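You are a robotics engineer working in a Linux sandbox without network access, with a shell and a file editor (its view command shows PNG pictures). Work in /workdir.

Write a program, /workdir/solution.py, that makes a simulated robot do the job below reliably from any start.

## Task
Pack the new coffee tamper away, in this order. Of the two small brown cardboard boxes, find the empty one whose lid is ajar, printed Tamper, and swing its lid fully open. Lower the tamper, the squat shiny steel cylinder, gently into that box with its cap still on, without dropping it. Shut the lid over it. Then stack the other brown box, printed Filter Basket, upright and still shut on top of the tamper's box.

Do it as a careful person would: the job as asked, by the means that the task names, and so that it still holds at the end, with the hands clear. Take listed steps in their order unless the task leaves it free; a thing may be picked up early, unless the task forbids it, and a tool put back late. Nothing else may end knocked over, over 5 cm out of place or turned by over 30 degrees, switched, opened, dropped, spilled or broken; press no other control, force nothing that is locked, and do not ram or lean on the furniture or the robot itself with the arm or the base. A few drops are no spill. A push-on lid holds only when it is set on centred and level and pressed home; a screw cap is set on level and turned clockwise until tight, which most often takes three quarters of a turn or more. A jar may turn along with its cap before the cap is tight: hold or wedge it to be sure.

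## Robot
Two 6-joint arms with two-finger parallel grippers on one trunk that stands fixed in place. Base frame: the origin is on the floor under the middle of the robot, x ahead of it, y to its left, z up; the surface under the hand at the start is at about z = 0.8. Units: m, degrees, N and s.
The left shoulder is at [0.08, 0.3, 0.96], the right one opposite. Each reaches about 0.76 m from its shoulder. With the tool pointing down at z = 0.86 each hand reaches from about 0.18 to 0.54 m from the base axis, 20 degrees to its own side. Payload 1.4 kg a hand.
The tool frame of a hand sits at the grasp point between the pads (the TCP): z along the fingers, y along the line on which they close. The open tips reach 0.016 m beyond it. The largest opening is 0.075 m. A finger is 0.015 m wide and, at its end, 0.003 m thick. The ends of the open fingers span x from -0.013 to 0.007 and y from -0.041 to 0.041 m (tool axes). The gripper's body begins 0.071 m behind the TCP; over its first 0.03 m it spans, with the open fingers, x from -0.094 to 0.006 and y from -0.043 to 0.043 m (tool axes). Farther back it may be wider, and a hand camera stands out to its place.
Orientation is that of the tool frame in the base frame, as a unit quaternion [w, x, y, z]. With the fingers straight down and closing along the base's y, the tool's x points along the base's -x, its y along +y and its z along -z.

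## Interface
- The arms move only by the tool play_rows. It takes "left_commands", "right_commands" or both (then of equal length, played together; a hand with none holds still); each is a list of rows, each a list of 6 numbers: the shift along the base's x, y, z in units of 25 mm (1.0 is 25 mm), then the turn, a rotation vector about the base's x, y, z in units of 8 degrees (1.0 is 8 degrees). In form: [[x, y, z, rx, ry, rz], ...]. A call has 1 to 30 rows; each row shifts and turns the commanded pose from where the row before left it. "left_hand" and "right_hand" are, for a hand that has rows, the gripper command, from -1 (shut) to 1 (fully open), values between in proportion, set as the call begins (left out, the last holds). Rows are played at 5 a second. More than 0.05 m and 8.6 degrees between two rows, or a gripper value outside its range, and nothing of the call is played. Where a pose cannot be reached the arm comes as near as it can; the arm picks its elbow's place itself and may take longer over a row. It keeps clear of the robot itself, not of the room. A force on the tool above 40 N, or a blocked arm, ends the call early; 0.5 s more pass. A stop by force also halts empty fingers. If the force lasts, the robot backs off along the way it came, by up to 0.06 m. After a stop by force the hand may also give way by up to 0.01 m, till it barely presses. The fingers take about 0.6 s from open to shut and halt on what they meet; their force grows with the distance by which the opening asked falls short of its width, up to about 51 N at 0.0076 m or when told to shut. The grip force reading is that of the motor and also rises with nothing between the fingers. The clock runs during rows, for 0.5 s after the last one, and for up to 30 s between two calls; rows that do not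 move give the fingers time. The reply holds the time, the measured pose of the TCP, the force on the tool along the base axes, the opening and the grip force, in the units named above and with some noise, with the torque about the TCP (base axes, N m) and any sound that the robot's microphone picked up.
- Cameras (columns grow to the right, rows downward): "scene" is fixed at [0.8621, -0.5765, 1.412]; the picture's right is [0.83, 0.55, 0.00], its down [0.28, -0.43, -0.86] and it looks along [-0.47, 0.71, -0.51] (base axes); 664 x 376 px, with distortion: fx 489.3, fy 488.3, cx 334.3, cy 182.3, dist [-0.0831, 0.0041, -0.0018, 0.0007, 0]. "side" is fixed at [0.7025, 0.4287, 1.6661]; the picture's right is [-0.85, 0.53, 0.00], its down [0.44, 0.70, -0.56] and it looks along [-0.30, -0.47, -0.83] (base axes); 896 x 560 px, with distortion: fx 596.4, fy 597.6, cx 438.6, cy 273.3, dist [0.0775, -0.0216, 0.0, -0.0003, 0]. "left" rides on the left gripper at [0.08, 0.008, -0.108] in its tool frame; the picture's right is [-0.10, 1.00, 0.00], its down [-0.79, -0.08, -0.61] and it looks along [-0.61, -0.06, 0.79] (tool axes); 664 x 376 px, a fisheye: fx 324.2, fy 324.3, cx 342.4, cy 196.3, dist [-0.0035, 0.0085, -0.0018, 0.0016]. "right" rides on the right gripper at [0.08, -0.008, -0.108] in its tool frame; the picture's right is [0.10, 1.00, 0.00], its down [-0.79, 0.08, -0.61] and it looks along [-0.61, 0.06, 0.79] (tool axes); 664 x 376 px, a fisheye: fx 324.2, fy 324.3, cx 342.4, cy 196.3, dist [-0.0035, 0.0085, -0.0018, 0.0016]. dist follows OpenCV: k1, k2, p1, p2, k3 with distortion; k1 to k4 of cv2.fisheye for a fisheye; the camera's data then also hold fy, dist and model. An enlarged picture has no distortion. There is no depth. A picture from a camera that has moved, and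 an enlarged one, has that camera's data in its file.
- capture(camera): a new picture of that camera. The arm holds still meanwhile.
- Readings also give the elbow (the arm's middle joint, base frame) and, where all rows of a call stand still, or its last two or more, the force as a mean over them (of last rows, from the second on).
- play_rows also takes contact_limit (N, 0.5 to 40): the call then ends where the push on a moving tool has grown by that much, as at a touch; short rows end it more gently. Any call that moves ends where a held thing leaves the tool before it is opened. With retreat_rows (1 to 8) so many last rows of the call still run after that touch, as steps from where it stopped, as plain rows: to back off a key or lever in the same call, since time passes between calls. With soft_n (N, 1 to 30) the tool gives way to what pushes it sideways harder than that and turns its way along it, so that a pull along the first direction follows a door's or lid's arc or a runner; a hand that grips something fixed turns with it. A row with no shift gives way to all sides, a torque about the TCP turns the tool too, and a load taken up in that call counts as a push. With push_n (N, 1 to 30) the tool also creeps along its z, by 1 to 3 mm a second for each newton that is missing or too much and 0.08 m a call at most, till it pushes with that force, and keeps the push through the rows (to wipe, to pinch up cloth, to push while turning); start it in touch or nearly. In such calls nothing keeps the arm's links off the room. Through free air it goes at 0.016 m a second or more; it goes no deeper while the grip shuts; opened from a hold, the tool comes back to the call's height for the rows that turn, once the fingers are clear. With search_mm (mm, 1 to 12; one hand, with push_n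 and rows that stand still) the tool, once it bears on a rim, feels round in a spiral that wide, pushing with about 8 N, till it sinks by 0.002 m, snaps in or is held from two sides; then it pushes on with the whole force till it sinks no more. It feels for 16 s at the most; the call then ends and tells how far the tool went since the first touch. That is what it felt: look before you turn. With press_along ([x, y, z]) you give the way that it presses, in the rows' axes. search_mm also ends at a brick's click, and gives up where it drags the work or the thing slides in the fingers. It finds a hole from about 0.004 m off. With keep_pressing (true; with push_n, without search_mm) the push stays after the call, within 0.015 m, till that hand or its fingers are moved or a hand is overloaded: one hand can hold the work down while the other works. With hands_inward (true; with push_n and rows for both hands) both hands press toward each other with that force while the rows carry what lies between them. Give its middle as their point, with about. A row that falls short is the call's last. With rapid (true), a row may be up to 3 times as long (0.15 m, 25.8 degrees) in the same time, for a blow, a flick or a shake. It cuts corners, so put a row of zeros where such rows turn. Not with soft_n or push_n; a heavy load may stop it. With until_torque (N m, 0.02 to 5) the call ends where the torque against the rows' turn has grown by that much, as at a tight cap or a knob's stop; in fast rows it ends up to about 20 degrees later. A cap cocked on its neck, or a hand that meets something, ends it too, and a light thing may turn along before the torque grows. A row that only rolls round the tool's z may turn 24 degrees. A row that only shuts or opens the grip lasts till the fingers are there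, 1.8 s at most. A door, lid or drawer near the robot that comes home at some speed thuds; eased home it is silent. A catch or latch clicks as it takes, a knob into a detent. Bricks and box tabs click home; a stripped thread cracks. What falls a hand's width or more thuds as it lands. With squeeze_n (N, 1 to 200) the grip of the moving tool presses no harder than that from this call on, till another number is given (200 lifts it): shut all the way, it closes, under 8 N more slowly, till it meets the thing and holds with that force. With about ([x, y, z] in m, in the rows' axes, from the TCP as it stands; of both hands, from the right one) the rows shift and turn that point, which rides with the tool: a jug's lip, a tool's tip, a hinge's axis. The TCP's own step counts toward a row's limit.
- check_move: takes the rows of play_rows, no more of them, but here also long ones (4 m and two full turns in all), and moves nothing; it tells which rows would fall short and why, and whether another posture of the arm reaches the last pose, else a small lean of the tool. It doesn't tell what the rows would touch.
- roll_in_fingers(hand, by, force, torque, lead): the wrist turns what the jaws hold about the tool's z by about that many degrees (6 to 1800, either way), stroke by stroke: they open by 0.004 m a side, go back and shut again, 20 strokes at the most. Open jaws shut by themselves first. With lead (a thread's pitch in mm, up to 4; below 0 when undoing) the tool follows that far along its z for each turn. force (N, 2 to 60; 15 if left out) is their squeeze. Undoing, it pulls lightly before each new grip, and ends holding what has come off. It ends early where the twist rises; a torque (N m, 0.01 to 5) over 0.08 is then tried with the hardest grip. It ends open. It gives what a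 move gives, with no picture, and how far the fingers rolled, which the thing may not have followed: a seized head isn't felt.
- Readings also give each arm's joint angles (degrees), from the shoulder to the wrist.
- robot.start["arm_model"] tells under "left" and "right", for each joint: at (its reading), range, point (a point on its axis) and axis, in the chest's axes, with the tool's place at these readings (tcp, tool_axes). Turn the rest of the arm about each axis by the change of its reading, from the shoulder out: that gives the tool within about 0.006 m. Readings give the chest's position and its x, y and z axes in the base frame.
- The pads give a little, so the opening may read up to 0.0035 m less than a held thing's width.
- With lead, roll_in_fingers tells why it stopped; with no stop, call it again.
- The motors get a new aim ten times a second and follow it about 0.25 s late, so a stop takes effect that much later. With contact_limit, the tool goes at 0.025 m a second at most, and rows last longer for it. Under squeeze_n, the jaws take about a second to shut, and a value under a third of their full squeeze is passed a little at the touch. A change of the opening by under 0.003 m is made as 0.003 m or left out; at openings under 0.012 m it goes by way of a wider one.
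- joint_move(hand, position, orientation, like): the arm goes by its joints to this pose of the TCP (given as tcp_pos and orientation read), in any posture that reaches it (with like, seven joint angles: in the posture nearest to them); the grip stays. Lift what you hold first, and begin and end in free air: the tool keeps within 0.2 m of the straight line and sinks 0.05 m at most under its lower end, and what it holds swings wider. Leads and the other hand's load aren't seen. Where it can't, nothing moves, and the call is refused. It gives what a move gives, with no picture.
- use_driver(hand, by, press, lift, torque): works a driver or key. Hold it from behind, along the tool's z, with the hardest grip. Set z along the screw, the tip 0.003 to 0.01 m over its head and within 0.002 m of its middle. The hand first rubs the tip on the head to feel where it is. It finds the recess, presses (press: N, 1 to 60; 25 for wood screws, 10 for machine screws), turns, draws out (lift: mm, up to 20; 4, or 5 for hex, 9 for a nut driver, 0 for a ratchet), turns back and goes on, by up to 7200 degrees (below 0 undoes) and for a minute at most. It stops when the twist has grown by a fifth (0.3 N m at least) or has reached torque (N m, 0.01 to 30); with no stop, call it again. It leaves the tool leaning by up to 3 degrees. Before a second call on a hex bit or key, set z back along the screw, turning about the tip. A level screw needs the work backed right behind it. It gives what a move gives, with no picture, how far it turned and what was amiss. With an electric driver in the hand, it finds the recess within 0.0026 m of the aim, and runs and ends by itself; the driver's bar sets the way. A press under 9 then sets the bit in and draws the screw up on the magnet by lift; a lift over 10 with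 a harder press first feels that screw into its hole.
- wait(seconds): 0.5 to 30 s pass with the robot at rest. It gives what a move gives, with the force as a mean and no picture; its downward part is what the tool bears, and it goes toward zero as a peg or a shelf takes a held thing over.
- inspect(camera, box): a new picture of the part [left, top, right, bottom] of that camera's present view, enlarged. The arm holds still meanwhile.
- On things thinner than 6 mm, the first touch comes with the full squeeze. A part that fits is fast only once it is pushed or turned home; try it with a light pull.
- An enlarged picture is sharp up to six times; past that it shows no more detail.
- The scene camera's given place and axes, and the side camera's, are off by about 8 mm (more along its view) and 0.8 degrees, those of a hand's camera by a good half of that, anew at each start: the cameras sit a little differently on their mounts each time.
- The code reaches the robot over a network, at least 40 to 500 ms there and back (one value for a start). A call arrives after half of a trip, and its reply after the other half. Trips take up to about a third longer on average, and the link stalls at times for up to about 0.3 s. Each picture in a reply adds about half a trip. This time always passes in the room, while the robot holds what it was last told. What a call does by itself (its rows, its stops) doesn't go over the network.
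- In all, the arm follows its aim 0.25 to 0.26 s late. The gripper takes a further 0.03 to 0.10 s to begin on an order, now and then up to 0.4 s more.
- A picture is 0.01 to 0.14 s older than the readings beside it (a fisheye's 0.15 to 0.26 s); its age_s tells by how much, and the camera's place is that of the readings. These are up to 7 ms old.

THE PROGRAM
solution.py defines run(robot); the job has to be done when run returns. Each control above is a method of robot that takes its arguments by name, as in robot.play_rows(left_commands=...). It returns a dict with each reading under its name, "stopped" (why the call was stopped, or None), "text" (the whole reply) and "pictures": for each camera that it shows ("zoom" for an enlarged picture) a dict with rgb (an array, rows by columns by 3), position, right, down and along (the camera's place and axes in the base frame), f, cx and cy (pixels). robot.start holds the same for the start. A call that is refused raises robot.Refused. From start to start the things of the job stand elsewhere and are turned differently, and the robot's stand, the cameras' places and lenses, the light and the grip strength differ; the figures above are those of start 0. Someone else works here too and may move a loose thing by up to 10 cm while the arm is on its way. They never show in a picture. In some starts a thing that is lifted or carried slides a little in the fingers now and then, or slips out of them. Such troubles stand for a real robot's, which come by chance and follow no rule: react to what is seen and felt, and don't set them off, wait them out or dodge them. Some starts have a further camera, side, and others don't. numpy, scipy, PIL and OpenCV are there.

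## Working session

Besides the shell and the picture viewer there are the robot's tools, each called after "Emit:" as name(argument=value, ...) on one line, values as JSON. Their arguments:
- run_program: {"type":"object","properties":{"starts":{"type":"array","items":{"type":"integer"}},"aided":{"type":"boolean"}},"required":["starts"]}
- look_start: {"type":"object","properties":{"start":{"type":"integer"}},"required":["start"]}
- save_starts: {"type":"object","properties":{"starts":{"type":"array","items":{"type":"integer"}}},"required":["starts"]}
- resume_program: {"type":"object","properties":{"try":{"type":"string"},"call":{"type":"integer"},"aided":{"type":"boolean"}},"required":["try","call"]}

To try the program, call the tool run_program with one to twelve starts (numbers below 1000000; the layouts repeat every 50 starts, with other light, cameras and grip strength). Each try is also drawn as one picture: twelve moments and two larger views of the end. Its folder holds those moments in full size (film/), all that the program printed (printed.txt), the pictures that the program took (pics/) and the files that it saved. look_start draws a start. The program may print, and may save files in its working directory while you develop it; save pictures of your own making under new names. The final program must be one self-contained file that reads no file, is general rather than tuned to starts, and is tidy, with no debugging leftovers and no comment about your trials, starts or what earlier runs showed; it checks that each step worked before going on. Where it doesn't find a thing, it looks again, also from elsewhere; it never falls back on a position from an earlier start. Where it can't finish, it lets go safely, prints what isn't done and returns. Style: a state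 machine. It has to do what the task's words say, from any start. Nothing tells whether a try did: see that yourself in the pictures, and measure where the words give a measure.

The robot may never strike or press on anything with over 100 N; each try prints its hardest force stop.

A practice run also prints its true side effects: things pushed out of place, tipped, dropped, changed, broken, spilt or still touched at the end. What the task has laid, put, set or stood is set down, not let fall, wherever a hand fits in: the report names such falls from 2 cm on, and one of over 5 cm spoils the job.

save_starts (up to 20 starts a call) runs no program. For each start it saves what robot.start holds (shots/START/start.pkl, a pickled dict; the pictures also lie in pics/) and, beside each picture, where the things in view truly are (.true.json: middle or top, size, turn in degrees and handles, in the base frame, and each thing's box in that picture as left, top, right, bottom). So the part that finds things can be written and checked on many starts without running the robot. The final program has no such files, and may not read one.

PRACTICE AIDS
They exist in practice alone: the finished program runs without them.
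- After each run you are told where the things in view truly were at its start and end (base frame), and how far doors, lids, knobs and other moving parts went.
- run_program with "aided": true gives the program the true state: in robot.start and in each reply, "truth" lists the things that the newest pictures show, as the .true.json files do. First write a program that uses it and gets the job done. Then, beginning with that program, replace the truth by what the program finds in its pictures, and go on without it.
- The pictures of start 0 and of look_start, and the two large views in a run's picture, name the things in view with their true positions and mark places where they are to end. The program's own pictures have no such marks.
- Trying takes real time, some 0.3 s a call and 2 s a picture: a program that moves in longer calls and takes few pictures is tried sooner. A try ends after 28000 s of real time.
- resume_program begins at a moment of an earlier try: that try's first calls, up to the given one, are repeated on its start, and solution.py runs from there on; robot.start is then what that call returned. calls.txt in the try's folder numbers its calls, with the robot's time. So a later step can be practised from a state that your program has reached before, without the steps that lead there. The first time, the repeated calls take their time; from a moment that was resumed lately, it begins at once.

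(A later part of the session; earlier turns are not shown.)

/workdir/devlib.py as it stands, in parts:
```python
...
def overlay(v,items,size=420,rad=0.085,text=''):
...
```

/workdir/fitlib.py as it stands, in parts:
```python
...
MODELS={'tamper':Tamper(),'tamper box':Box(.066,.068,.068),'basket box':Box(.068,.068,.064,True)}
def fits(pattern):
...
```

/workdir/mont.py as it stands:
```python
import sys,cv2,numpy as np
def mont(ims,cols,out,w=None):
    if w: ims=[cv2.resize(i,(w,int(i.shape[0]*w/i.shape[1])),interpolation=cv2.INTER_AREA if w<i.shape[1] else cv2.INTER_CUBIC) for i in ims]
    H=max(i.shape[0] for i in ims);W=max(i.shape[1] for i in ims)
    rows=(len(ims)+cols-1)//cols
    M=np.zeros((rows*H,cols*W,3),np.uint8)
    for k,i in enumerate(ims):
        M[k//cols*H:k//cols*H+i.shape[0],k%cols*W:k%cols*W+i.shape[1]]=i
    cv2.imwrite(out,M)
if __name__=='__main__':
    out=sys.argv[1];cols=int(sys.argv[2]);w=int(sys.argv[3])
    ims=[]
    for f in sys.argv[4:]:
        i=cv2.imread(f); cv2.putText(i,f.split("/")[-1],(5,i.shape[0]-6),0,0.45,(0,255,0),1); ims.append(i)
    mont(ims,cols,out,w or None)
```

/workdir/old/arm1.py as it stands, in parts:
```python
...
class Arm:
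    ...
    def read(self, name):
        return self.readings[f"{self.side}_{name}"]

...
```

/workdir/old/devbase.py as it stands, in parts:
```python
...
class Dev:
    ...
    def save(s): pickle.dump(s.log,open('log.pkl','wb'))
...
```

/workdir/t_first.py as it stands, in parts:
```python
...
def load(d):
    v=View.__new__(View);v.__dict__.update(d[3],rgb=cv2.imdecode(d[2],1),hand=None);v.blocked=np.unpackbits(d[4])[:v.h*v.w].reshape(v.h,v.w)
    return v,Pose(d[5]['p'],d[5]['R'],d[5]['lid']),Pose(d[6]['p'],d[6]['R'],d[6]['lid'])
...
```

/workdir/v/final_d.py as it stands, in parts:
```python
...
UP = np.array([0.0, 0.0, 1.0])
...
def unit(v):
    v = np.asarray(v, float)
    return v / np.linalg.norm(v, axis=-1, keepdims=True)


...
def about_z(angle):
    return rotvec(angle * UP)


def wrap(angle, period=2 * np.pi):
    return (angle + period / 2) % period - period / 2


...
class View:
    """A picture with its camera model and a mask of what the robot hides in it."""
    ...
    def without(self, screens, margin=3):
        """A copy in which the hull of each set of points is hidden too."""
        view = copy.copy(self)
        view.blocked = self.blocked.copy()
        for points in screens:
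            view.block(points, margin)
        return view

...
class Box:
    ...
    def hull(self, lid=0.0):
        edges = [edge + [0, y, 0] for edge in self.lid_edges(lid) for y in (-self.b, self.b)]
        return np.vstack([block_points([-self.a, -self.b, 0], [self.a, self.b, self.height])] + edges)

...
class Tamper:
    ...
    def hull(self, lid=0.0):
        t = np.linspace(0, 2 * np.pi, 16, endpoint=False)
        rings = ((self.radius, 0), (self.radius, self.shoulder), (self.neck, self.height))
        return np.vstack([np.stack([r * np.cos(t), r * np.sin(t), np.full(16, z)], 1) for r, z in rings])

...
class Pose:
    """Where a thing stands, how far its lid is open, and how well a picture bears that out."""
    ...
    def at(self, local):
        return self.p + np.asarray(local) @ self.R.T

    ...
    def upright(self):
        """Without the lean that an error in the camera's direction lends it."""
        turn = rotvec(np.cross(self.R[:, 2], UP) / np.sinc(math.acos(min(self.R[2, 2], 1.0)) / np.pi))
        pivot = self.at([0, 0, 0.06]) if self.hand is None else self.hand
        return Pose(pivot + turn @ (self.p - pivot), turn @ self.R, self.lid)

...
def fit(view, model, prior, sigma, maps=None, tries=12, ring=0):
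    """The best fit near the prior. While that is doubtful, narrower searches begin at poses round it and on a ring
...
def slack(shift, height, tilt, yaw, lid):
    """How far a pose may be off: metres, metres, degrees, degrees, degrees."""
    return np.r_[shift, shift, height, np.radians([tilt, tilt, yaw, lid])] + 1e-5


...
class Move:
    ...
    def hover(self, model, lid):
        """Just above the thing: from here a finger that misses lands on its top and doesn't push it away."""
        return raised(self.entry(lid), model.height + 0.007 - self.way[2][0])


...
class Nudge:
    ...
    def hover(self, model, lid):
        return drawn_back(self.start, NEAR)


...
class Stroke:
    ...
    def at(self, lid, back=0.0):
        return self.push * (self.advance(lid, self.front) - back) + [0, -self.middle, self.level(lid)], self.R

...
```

View /workdir/v/m.png

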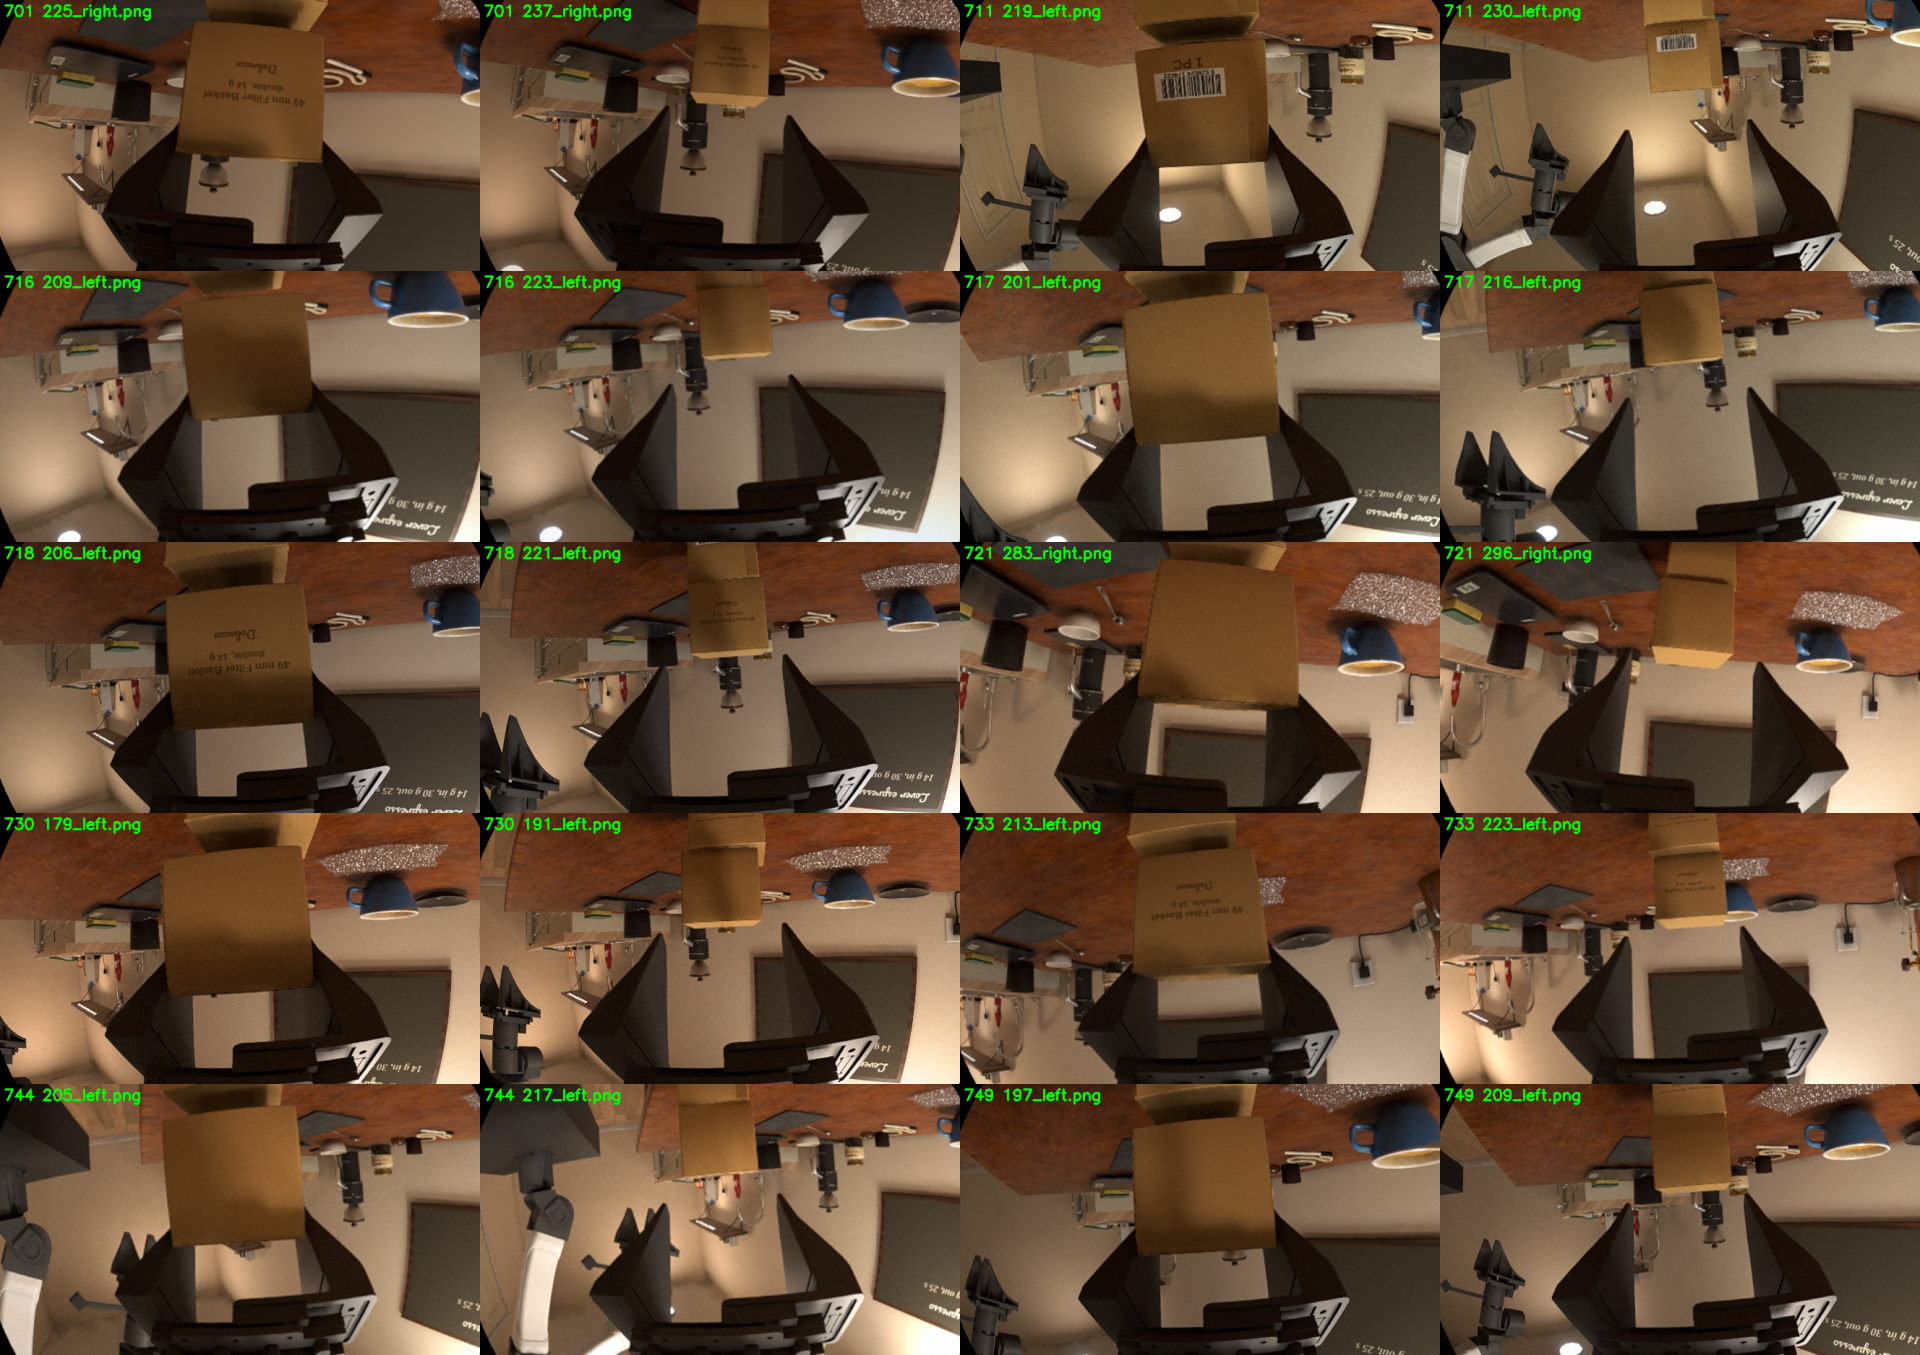

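```bash
cd /workdir; for r in $(ls runs | cut -c1-3 | sort -u | tail -22); do n=$(grep -l "== LEAVE_SHUT\|== CHECK" runs/${r}_start*/out.txt 2>/dev/null | wc -l); a=$(grep -l "ERR" runs/${r}_start*/out.txt 2>/dev/null | wc -l); f=$(ls runs/${r}_start*/fits.pkl 2>/dev/null | wc -l); echo $r dev $n aided $a fits $f all $(ls -d runs/${r}_start* | wc -l); done; cat st.py | head -40; ls *.py; nproc
```

```text
024 dev 7 aided 8 fits 8 all 8
025 dev 0 aided 0 fits 0 all 1
026 dev 0 aided 0 fits 0 all 1
027 dev 6 aided 8 fits 8 all 8
028 dev 8 aided 10 fits 10 all 10
029 dev 7 aided 10 fits 10 all 10
030 dev 8 aided 8 fits 8 all 8
032 dev 8 aided 8 fits 8 all 8
033 dev 0 aided 1 fits 0 all 1
034 dev 10 aided 10 fits 10 all 10
035 dev 0 aided 1 fits 1 all 1
036 dev 0 aided 0 fits 0 all 12
037 dev 0 aided 0 fits 0 all 10
038 dev 0 aided 0 fits 0 all 1
039 dev 1 aided 1 fits 1 all 1
040 dev 0 aided 0 fits 0 all 10
041 dev 0 aided 0 fits 0 all 12
042 dev 0 aided 0 fits 0 all 10
043 dev 2 aided 2 fits 2 all 2
044 dev 1 aided 1 fits 1 all 1
045 dev 0 aided 0 fits 0 all 10
046 dev 3 aided 3 fits 3 all 3
import sys,re,glob
for r in sorted(glob.glob('runs/%03d_*'%int(sys.argv[1])),key=lambda r:int(r.split('start')[1])):
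    o=[]
    for l in open(r+'/out.txt'):
        l=l.strip()
        if l.startswith('=='):o.append(l[3:].replace(' #','')[:].replace('PREPARE0','').replace('_LID','').replace('SET_ASIDE','ASIDE').replace('LOWER_IN','IN').replace('RECOVER','REC').replace('SURVEY','SUR'))
        elif l.startswith('#'):
            if '!!' in l:o.append('{'+l.split()[0]+l.split('!!')[1][2:50]+'}')
        elif l.startswith('cpu'):o.append(l[:7])
        elif not re.match(r'f\d|plan',l):o.append('<'+(l.split(': ',1)[-1][:70] if not l.startswith('The tamper is') else 'OK')+'>')
    print(r[5:],' '.join(o))
blk.py
blk2.py
col.py
col2.py
det.py
devlib.py
e1.py
e10.py
e11.py
e12.py
e2.py
e3.py
e4.py
e5.py
e6.py
e7.py
e8.py
e9.py
ed.py
fitlib.py
fric.py
fric2.py
fric3.py
mont.py
off.py
p1.py
p2.py
p3.py
p4.py
p5.py
sag.py
show.py
solution.py
st.py
t_616.py
t_ajar.py
t_ajar2.py
t_b.py
t_blind.py
t_brush.py
t_cal.py
t_card.py
t_cl.py
t_clut.py
t_cmd.py
t_con.py
t_d.py
t_desc.py
t_dist.py
t_end.py
t_f.py
t_false.py
t_far.py
t_far2.py
t_first.py
t_first2.py
t_h2.py
t_h3.py
t_h4.py
t_h5.py
t_h6.py
t_h7.py
t_hinge.py
t_inbox.py
t_inbox2.py
t_j.py
t_lean.py
t_like.py
t_low.py
t_obj.py
t_off.py
t_open.py
t_piv.py
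t_plan.py
t_r.py
t_rand.py
t_raw.py
t_reg.py
t_rel.py
t_rel2.py
t_rel3.py
t_rel4.py
t_rel5.py
t_rim.py
t_ring.py
t_s2.py
t_seat.py
t_shut.py
t_sl.py
t_sp.py
t_srch.py
t_st.py
t_st2.py
t_st3.py
t_stackpics.py
t_stall.py
t_tilt.py
t_touch.py
t_vis.py
t_wide.py
t_wide2.py
t_wide3.py
t_x.py
tab.py
2
```

```bash
cd /workdir; cat devlib.py | head -40; echo ------; cat fitlib.py; echo -----; cat t_rel5.py | head -50; sed -n '/== STACK/,/== LEAVE\|== CHECK/p' runs/034_start*/out.txt | grep " f[0-9]" | cut -c1-150 | head -12
```

```text
import json,glob,pickle,cv2,numpy as np
from mont import mont
def loadpic(f):
    p=json.load(open(f[:-4]+'.json'));p['rgb']=cv2.imread(f)[:,:,::-1].copy();return p
def quatR(q):
    from scipy.spatial.transform import Rotation as Rot
    return Rot.from_quat([q[1],q[2],q[3],q[0]]).as_matrix()
def overlay(v,items,size=420,rad=0.085,text=''):
    c=v.pixels(items[0][1].at([0,0,0.055]));r=rad*v.scale(items[0][1].at([0,0,0.055]));S=size/2/r
    M=np.array([[S,0,size/2-S*c[0]],[0,S,size/2-S*c[1]]])
    im=(255*(v.rgb[:,:,::-1]/255.)**0.75).astype(np.uint8);im[v.blocked>0]=im[v.blocked>0]*0.7+np.array([60,0,0])
    im=cv2.warpAffine(im,M,(size,size),flags=cv2.INTER_CUBIC)
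    for (m,p),col in zip(items,((0,255,0),(255,255,0),(255,0,255))):
        P,T,k,vis=m.outline(p.local(v.p),p.lid)
        for u in v.pixels(p.at(P[vis])): cv2.circle(im,tuple(((u@M[:,:2].T+M[:,2])*4).round().astype(int)),4,col,-1,cv2.LINE_AA,2)
    cv2.putText(im,text+' s%.2f v%.2f'%(items[0][1].support,items[0][1].seen),(3,14),0,0.45,(255,255,255),1)
    return im
def truth_pose(ns,T,name):
    Pose,az=ns['Pose'],ns['about_z'];t=T[name]
    if name=='coffee tamper': return Pose(np.r_[t['centre'][:2],t['foot_top_z'][1]-0.065])
    l=T.get(name+' lid',{})
    return Pose(np.r_[t['centre'][:2],t['foot_top_z'][0]],az(np.radians(t['yaw']+90)),np.radians(l.get('now',0)))
------
import pickle,glob,sys,os,json
for f in('head','vision','arm'):exec(open(f'src/{f}.py').read())
MODELS={'tamper':Tamper(),'tamper box':Box(.066,.068,.068),'basket box':Box(.068,.068,.064,True)}
def fits(pattern):
    for r in sorted(glob.glob(pattern)):
        if not os.path.exists(r+'/fits.pkl'):continue
        log,st=pickle.load(open(r+'/log.pkl','rb'));F=pickle.load(open(r+'/fits.pkl','rb'))
        files=sorted(glob.glob(r+'/pics/*.png'))
        meta={}
        for f in files:
            j=json.load(open(f[:-4]+'.json'));meta.setdefault(tuple(np.round(j['position'],4))+(round(j['f'],1),),[]).append(f)
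        for i,f in enumerate(F):
            name,k,s,pics=log[f['n']-1]
            if not pics:continue
            c,pic=list(pics.items())[-1] if name!='play_rows' else (None,None)
            if pic is None:continue
            fs=meta.get(tuple(np.round(pic['position'],4))+(round(pic['f'],1),))
            if not fs:continue
            fn=min(fs,key=lambda x:abs(int(os.path.basename(x)[:3])-f['n']))
            v=View(dict(pic,rgb=cv2.imread(fn)[:,:,::-1].copy()));v.p,v.R=f['cam']
            if v.blocked.shape!=f['shape']:continue
            v.blocked=np.unpackbits(f['blocked'])[:np.prod(f['shape'])].reshape(f['shape'])
            p=Pose(f['p'],f['R'],f['lid']);p.merit=f['merit']
            yield r[5:],i,f,c,v,p
-----
import pickle,numpy as np
O=pickle.load(open('v/rel4.pkl','rb'));A=np.array([o[2] for o in O])
for name,idx in(('2',[0,1]),('6',range(6)),('8',range(8)),('2+2',[0,1,6,7])):
  for wl in(0,.3,1):
   for ws in(.01,.004):
    B=A[:,list(idx)];k=(B[...,2]+wl*B[...,1]-ws*(1+wl)*B[...,3]).argmax(1);E=B[np.arange(len(B)),k,4:]
    bad=abs(E[:,:2]).max(1)>2.5
    print(name,wl,ws,'mean',E.mean(0).round(1),'sd',E.std(0).round(2),'max',abs(E).max(0).round(1),bad.sum(),len(E),sorted({O[i][0][1:].replace('_start','.') for i in np.where(bad)[0]}))
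  f69 #187 fit basket box [ 352.6 -114.3  910.3] yaw -79.4 tilt [-0.3 -1.5] lid 0.0 m0.85 s0.85 l0.50 v0.74 ERR [ 2.4  9.5 -8.6] y3.6 l0.0
  f70 #187 fit tamper box [ 453.2 -158.7  781.1] yaw 8.8 tilt [ 5.7 -1.4] lid -2.8 m0.86 s0.86 l0.88 v0.43 ERR [-2.8 16.1 -6.9] y-0.2 l-2.8
  f71 #189 fit basket box [354.3 -98.4 891.1] yaw -80.9 tilt [-0.2 -0.3] lid 0.0 m0.84 s0.84 l0.50 v0.74 ERR [ 3.1 10.3 -7.9] y3.1 l0.0
  f72 #189 fit tamper box [ 459.7 -167.4  776.9] yaw 8.6 tilt [ 6.8 -0.2] lid -0.4 m0.85 s0.85 l0.82 v0.71 ERR [ 5.1 11.1 -9.3] y-0.4 l-0.4
  f73 #191 fit basket box [ 472.5 -166.7  879.5] yaw -81.0 tilt [ 6.4 -0.7] lid 0.0 m0.82 s0.82 l0.50 v0.74 ERR [ 8.  12.7 -5.7] y5.0 l0.0
  f64 #184 fit basket box [475.6 -98.4 900.1] yaw -87.8 tilt [0.2 0.8] lid 0.0 m0.83 s0.83 l0.50 v0.76 ERR [ 5.8 -0.6 -2.8] y-3.8 l0.0
  f65 #184 fit tamper box [ 503.6 -198.   795.3] yaw 93.7 tilt [ 0.6 -2.8] lid -0.5 m0.78 s0.78 l0.74 v0.74 ERR [-3.8 -1.5  0.8] y-2.3 l-0.5
  f66 #186 fit basket box [ 504.1 -201.9  892.7] yaw -84.7 tilt [ 2.1 -3.9] lid 0.0 m0.78 s0.78 l0.50 v0.77 ERR [ 5.9 -0.2 -2.3] y-1.7 l0.0
  f61 #158 fit basket box [503.6 -36.7 903.2] yaw 46.1 tilt [-0.6 -0.2] lid 0.0 m0.82 s0.82 l0.50 v0.76 ERR [ -4.8 -16.9  18.2] y3.1 l0.0
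  f62 #158 fit tamper box [ 453.8 -177.9  831.4] yaw 136.2 tilt [-2.3  5.5] lid -0.9 m0.72 s0.72 l0.67 v1.00 ERR [ -3.3 -15.9  20.1] y1.2 l-0.9
  f63 #160 fit basket box [475.  -35.  917.3] yaw 45.4 tilt [ 0.6 -0.2] lid 0.0 m0.82 s0.82 l0.50 v0.76 ERR [ -4.6 -17.2  19.4] y3.4 l0.0
  f64 #160 fit tamper box [ 454.8 -178.3  834.3] yaw 137.1 tilt [-2.7  5.5] lid -1.0 m0.77 s0.77 l0.74 v0.76 ERR [ -3.6 -15.1  21.7] y2.1 l-1.0
```

```bash
cd /workdir; cat > t_hover.py <<'E'
exec(open('fitlib.py').read())
import re
out=[]
for pat in ('024','027','028','029','030','032','034','039','043','044','046'):
  for d in sorted(glob.glob(f'runs/{pat}_start*')):
    if not os.path.exists(d+'/fits.pkl'): continue
    log,st=pickle.load(open(d+'/log.pkl','rb'))
    last=None;got=None
    for r,i,f,c,v,p in fits(d):
        if c not in('left','right'):continue
        T=f['truth'];s=log[f['n']-1][2];hand=np.array(s[c+'_tcp_pos']);p.hand=hand;v.hand=hand
        if f['name']=='tamper box': last=p
        if f['name']=='basket box' and 'basket box' in T and 'tamper box' in T and s[c+'_opening']<0.071 and s[c+'_opening']>0.06:
            rel=np.array(T['basket box']['centre'])-T['tamper box']['centre']
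            if np.linalg.norm(rel[:2])<0.03 and 0.07<rel[2]<0.1: got=(r,f['n'],v,last,p,rel,T['tamper box']['yaw'],T['basket box']['tilt'])
    if got: out.append(got)
import pickle
pickle.dump([(r,n,dict(v.__dict__),(b.p,b.R,b.lid,b.hand),(k.p,k.R),rel,yaw,tilt) for r,n,v,b,k,rel,yaw,tilt in out],open('v/hover.pkl','wb'))
print(len(out))
E
time python3 t_hover.py
cat > t_hover2.py <<'E'
exec(open('fitlib.py').read())
from devlib import overlay
from mont import mont
BOX,BK=MODELS['tamper box'],MODELS['basket box']
D=pickle.load(open('v/hover.pkl','rb'))
def relof(b,k,yaw):
    d=(k.at(0.033*UP)-b.at(0.034*UP))@b.R
    return about_z(b.yaw+wrap(np.radians(yaw)-b.yaw,np.pi/2))@d
rows=[];ims=[]
sig=slack(*eval(sys.argv[1]))
for r,n,vd,b,k,rel,yaw,tilt in D:
    v=View.__new__(View);v.__dict__.update(vd)
    side=Pose(*b[:3]);side.hand=b[3];k=Pose(*k)
    up=side.upright();turn=side.R@up.R.T
    prior=Pose(v.hand+turn@(up.p-v.hand),side.R,0.0)
    vv=v.without([k.at(BK.hull())])
    q=fit(vv,BOX,prior,sig)
    e0,e1=(1000*(relof(x,k,yaw)-rel) for x in(prior,q))
    h=unit((k.p-v.p)*[1,1,0]);A=np.array([h,np.cross(UP,h),UP])
    e0,e1=A@e0,A@e1
    print(r,'old',e0.round(1),'new',e1.round(1),'sup %.2f seen %.2f m %.2f'%(q.support,q.seen,q.merit),'true',(1000*A@rel).round(0),tilt)
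    rows.append(np.r_[e0,e1,q.support,q.seen])
    ims.append(overlay(vv,[(BOX,q),(BOX,prior)],320,0.08,r))
R=np.array(rows);np.save('v/hover.npy',R)
for a in(R[:,:3],R[:,3:6]): print('mean',a.mean(0).round(1),'sd',a.std(0).round(1),'xy pct',np.percentile(np.hypot(a[:,0],a[:,1]),[50,80,95,100]).round(1))
mont(ims[:30],6,'v/m.png')
E
python3 t_hover2.py "0.006,0.005,1.5,2,0.5"
```

```text
61
024_start13 old [-0.5  2.1  1.2] new [-1.6  0.   0.9] sup 0.75 seen 0.47 m 0.75 true [ 1. -2. 90.] 3
024_start140 old [-2.2  1.4  4.7] new [-0.2  0.1  0.7] sup 0.82 seen 0.20 m 0.54 true [ 0. -1. 85.] 4
024_start21 old [4.6 1.1 0.9] new [ 1.1 -0.2  1. ] sup 0.94 seen 0.13 m 0.42 true [-3. -2. 91.] 2
024_start22 old [0.1 1.  0.1] new [1.  0.  0.6] sup 0.94 seen 0.08 m 0.24 true [-0. -1. 89.] 0
024_start28 old [-3.7 -1.7 -0.9] new [-11.2   0.1  -0.3] sup 0.61 seen 0.32 m 0.61 true [ 3.  2. 89.] 2
024_start34 old [ 4.7 -3.6  2.2] new [ 2.2 -0.1 -0.5] sup 0.75 seen 0.33 m 0.75 true [-6.  3. 86.] 1
024_start47 old [-0.2  2.6  3. ] new [-0.1 -1.5  0.9] sup 0.80 seen 0.51 m 0.80 true [-1. -2. 88.] 3
027_start18 old [-4.   0.1  3.5] new [-10.2   1.9  -2.5] sup 0.67 seen 0.18 m 0.39 true [ 0. -2. 81.] 3
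027_start20 old [ 2.1  0.7 -2.4] new [-6.5 -0.3 -2.9] sup 0.58 seen 0.22 m 0.42 true [-1.  2. 91.] 6
027_start71 old [-2.3  1.1  0.3] new [ 1.9 -1.6  1.1] sup 0.78 seen 0.43 m 0.78 true [ 2.  0. 88.] 1
027_start78 old [-3.4 -1.4 -1. ] new [-3.4  1.   1. ] sup 0.94 seen 0.07 m 0.22 true [ 2.  2. 92.] 1
027_start84 old [ 5.3 -3.4  1.6] new [ 2.5  0.2 -1.2] sup 0.75 seen 0.29 m 0.74 true [-5.  3. 86.] 2
027_start97 old [-3.  -4.9  3.4] new [-9.5 -0.5  1. ] sup 0.74 seen 0.41 m 0.74 true [ 3.  3. 86.] 3
028_start224 old [-2.  -0.7  2.3] new [ 1.3 -0.1  0.5] sup 0.71 seen 0.40 m 0.71 true [ 1.  0. 86.] 1
028_start225 old [1.4 2.7 2. ] new [-0.3  0.9 -0.5] sup 0.88 seen 0.28 m 0.83 true [-1. -2. 86.] 2
028_start226 old [ 1.3 -4.   1.7] new [-10.8  -0.6  -2.4] sup 0.56 seen 0.29 m 0.54 true [ 0.  3. 90.] 1
028_start227 old [-0.2  0.8  1.5] new [ 0.3  0.7 -0.3] sup 0.83 seen 0.32 m 0.83 true [-1.  0. 88.] 1
028_start229 old [-2.  -0.6  2.6] new [ 2.7  0.8 -1.7] sup 0.82 seen 0.28 m 0.78 true [ 3.  1. 89.] 4
028_start231 old [10.5 -1.1 -6.7] new [ 4.  -2.4 -2.1] sup 0.68 seen 0.30 m 0.67 true [-12.  -0.  98.] 1
028_start232 old [-0.1 -3.7 -0.4] new [-9.3  0.4 -3.9] sup 0.66 seen 0.32 m 0.66 true [-1.  4. 88.] 6
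028_start233 old [-8.9 -2.7  4.2] new [1.1 1.  0.2] sup 0.84 seen 0.19 m 0.54 true [ 7.  5. 82.] 3
029_start230 old [ 0.  -5.4  2.1] new [-2.2  0.4 -0.2] sup 0.87 seen 0.31 m 0.87 true [-2.  6. 85.] 2
029_start235 old [ 0.2 -1.4  3.2] new [-1.8  0.6 -0.1] sup 0.84 seen 0.22 m 0.62 true [-1.  0. 84.] 2
029_start236 old [-5.2 -0.8  5.2] new [ 1.1 -0.6  1.3] sup 0.66 seen 0.37 m 0.66 true [ 3. -1. 83.] 3
029_start239 old [-0.9  2.   3.2] new [ 1.6 -0.   0.8] sup 0.78 seen 0.33 m 0.78 true [-2. -3. 84.] 2
029_start241 old [-1.7 -2.7 -0.9] new [-6.2  2.4 -2.6] sup 0.43 seen 0.28 m 0.41 true [ 0.  4. 91.] 1
029_start242 old [ 1.3 -0.7  0.9] new [ 2.7  1.2 -0.1] sup 0.80 seen 0.36 m 0.80 true [-2. -0. 90.] 5
029_start243 old [ 1.8 -4.2  0.5] new [ 2.8 -1.4 -1.2] sup 0.64 seen 0.29 m 0.62 true [-1.  3. 91.] 1
030_start119 old [ 5.8  0.1 -1.1] new [ 2.2  0.4 -0.7] sup 0.89 seen 0.29 m 0.85 true [-6. -0. 91.] 5
030_start238 old [8.  8.1 0.5] new [9.6 0.4 0. ] sup 0.88 seen 0.11 m 0.34 true [-8. -7. 90.] 4
030_start244 old [ 4.7 -2.8  0.6] new [2.7 8.8 8.1] sup 0.73 seen 0.10 m 0.24 true [-7.  1. 87.] 1
030_start245 old [0.3 1.2 3.7] new [1.3 4.5 1.5] sup 0.81 seen 0.58 m 0.81 true [ 0. -4. 88.] 1
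030_start246 old [-7.6 -2.   5.3] new [-1.1  1.8  1.2] sup 0.78 seen 0.52 m 0.78 true [ 7.  4. 81.] 0
030_start247 old [0.8 4.5 2.8] new [ 2.4 -0.8 -0.2] sup 0.83 seen 0.43 m 0.83 true [-1. -3. 86.] 1
030_start248 old [ 5.6  0.7 -0.3] new [-3.5 -1.1 -3.2] sup 0.70 seen 0.32 m 0.70 true [-8.  2. 87.] 4
030_start72 old [0.1 0.7 0.1] new [ 1.9 -0.8 -0.2] sup 0.78 seen 0.29 m 0.77 true [ 0.  0. 89.] 3
032_start150 old [2.6 1.5 4.3] new [ 1.2  1.5 -0.8] sup 0.80 seen 0.39 m 0.80 true [-3. -1. 86.] 3
032_start151 old [-1.1  0.7  0.8] new [ 2.8 -2.3 -1.1] sup 0.80 seen 0.47 m 0.80 true [-0. -1. 88.] 3
032_start152 old [ 1.5 -0.7  3. ] new [-11.3   0.3  -2.6] sup 0.68 seen 0.30 m 0.68 true [-0. -2. 86.] 1
032_start153 old [-2.9 -0.3  3. ] new [ 1.7 -0.3 -0.6] sup 0.72 seen 0.30 m 0.72 true [ 2.  2. 86.] 2
032_start154 old [3.7 0.6 2.1] new [ 4.6 -2.7  0.6] sup 0.87 seen 0.23 m 0.67 true [-3. -1. 89.] 0
032_start155 old [-5.4 -1.4  1.8] new [-16.    4.1   6.6] sup 0.77 seen 0.45 m 0.77 true [ 4.  2. 85.] 1
032_start156 old [-2.5  1.2  1.7] new [ 3.   0.9 -0.9] sup 0.86 seen 0.41 m 0.86 true [ 3. -4. 88.] 4
032_start157 old [3.5 1.8 1.5] new [-1.7  0.8 -0. ] sup 0.87 seen 0.28 m 0.80 true [-3. -1. 88.] 3
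034_start158 old [-1.8  2.9  4.5] new [-6.5  1.3 -1.1] sup 0.71 seen 0.35 m 0.71 true [ 1. -3. 83.] 1
034_start159 old [ 9.4 -0.3 -2.3] new [ 4.4 -0.7 -2.2] sup 0.73 seen 0.41 m 0.73 true [-9.  1. 93.] 4
034_start160 old [-2.2 -7.3  2.9] new [ 3.2  1.8 -1.3] sup 0.82 seen 0.28 m 0.77 true [ 2.  5. 86.] 4
034_start161 old [ 3.  -0.3  6. ] new [-11.5   3.8   6.3] sup 0.73 seen 0.65 m 0.73 true [-3. -2. 83.] 3
034_start162 old [-1.3  1.7  4.4] new [-1.7 -1.8  2.6] sup 0.81 seen 0.44 m 0.81 true [ 1. -2. 87.] 2
034_start163 old [-1.5  0.4  4.5] new [-4.1  0.3  1.1] sup 0.86 seen 0.33 m 0.86 true [ 2. -2. 87.] 2
034_start164 old [ 1.1  0.3 -0.1] new [-1.   1.8  0.5] sup 0.90 seen 0.24 m 0.71 true [-4. -2. 91.] 1
034_start165 old [ 5.2 -1.2  2.7] new [-5.3  2.   2. ] sup 0.73 seen 0.35 m 0.73 true [-7.  3. 85.] 3
034_start166 old [0.7 1.2 2.2] new [ 2.5 -0.7  0.6] sup 0.63 seen 0.33 m 0.63 true [-3. -1. 85.] 0
034_start167 old [ 6.6 -0.3  0.2] new [ 5.7 -0.7 -0.9] sup 0.79 seen 0.11 m 0.30 true [-7.  0. 87.] 1
039_start433 old [-8.3 -4.1  2.7] new [ 1.4  0.8 -0.3] sup 0.81 seen 0.25 m 0.66 true [ 7.  6. 86.] 3
043_start616 old [3.8 0.3 1.8] new [ 4.3 -0.3  1. ] sup 0.80 seen 0.34 m 0.80 true [-3. -1. 89.] 1
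043_start654321 old [4.4 1.4 1.2] new [ 2.  -0.4  0.1] sup 0.77 seen 0.32 m 0.77 true [-4. -2. 88.] 1
044_start654321 old [4.8 0.7 0.9] new [2.2 1.4 0.2] sup 0.79 seen 0.33 m 0.79 true [-5. -2. 91.] 3
046_start730 old [-6.6  9.5  4.1] new [ 0.9 -2.2  2.6] sup 0.91 seen 0.30 m 0.91 true [  6. -11.  87.] 4
046_start733 old [-8.6 -2.4  5.5] new [0.4 0.9 1.5] sup 0.88 seen 0.31 m 0.88 true [ 7.  4. 87.] 1
046_start749 old [1.1 1.  4.6] new [-2.7  0.1  0.4] sup 0.89 seen 0.36 m 0.89 true [-1. -1. 88.] 1
mean [ 0.3 -0.2  1.9] sd [4.2 2.8 2.2] xy pct [ 3.7  5.8  9.4 11.6]
mean [-0.9  0.4  0.1] sd [5.  1.8 2.1] xy pct [ 2.6  6.5 11.2 16.5]
real	1m1.936s
user	0m52.697s
sys	0m2.576s
```

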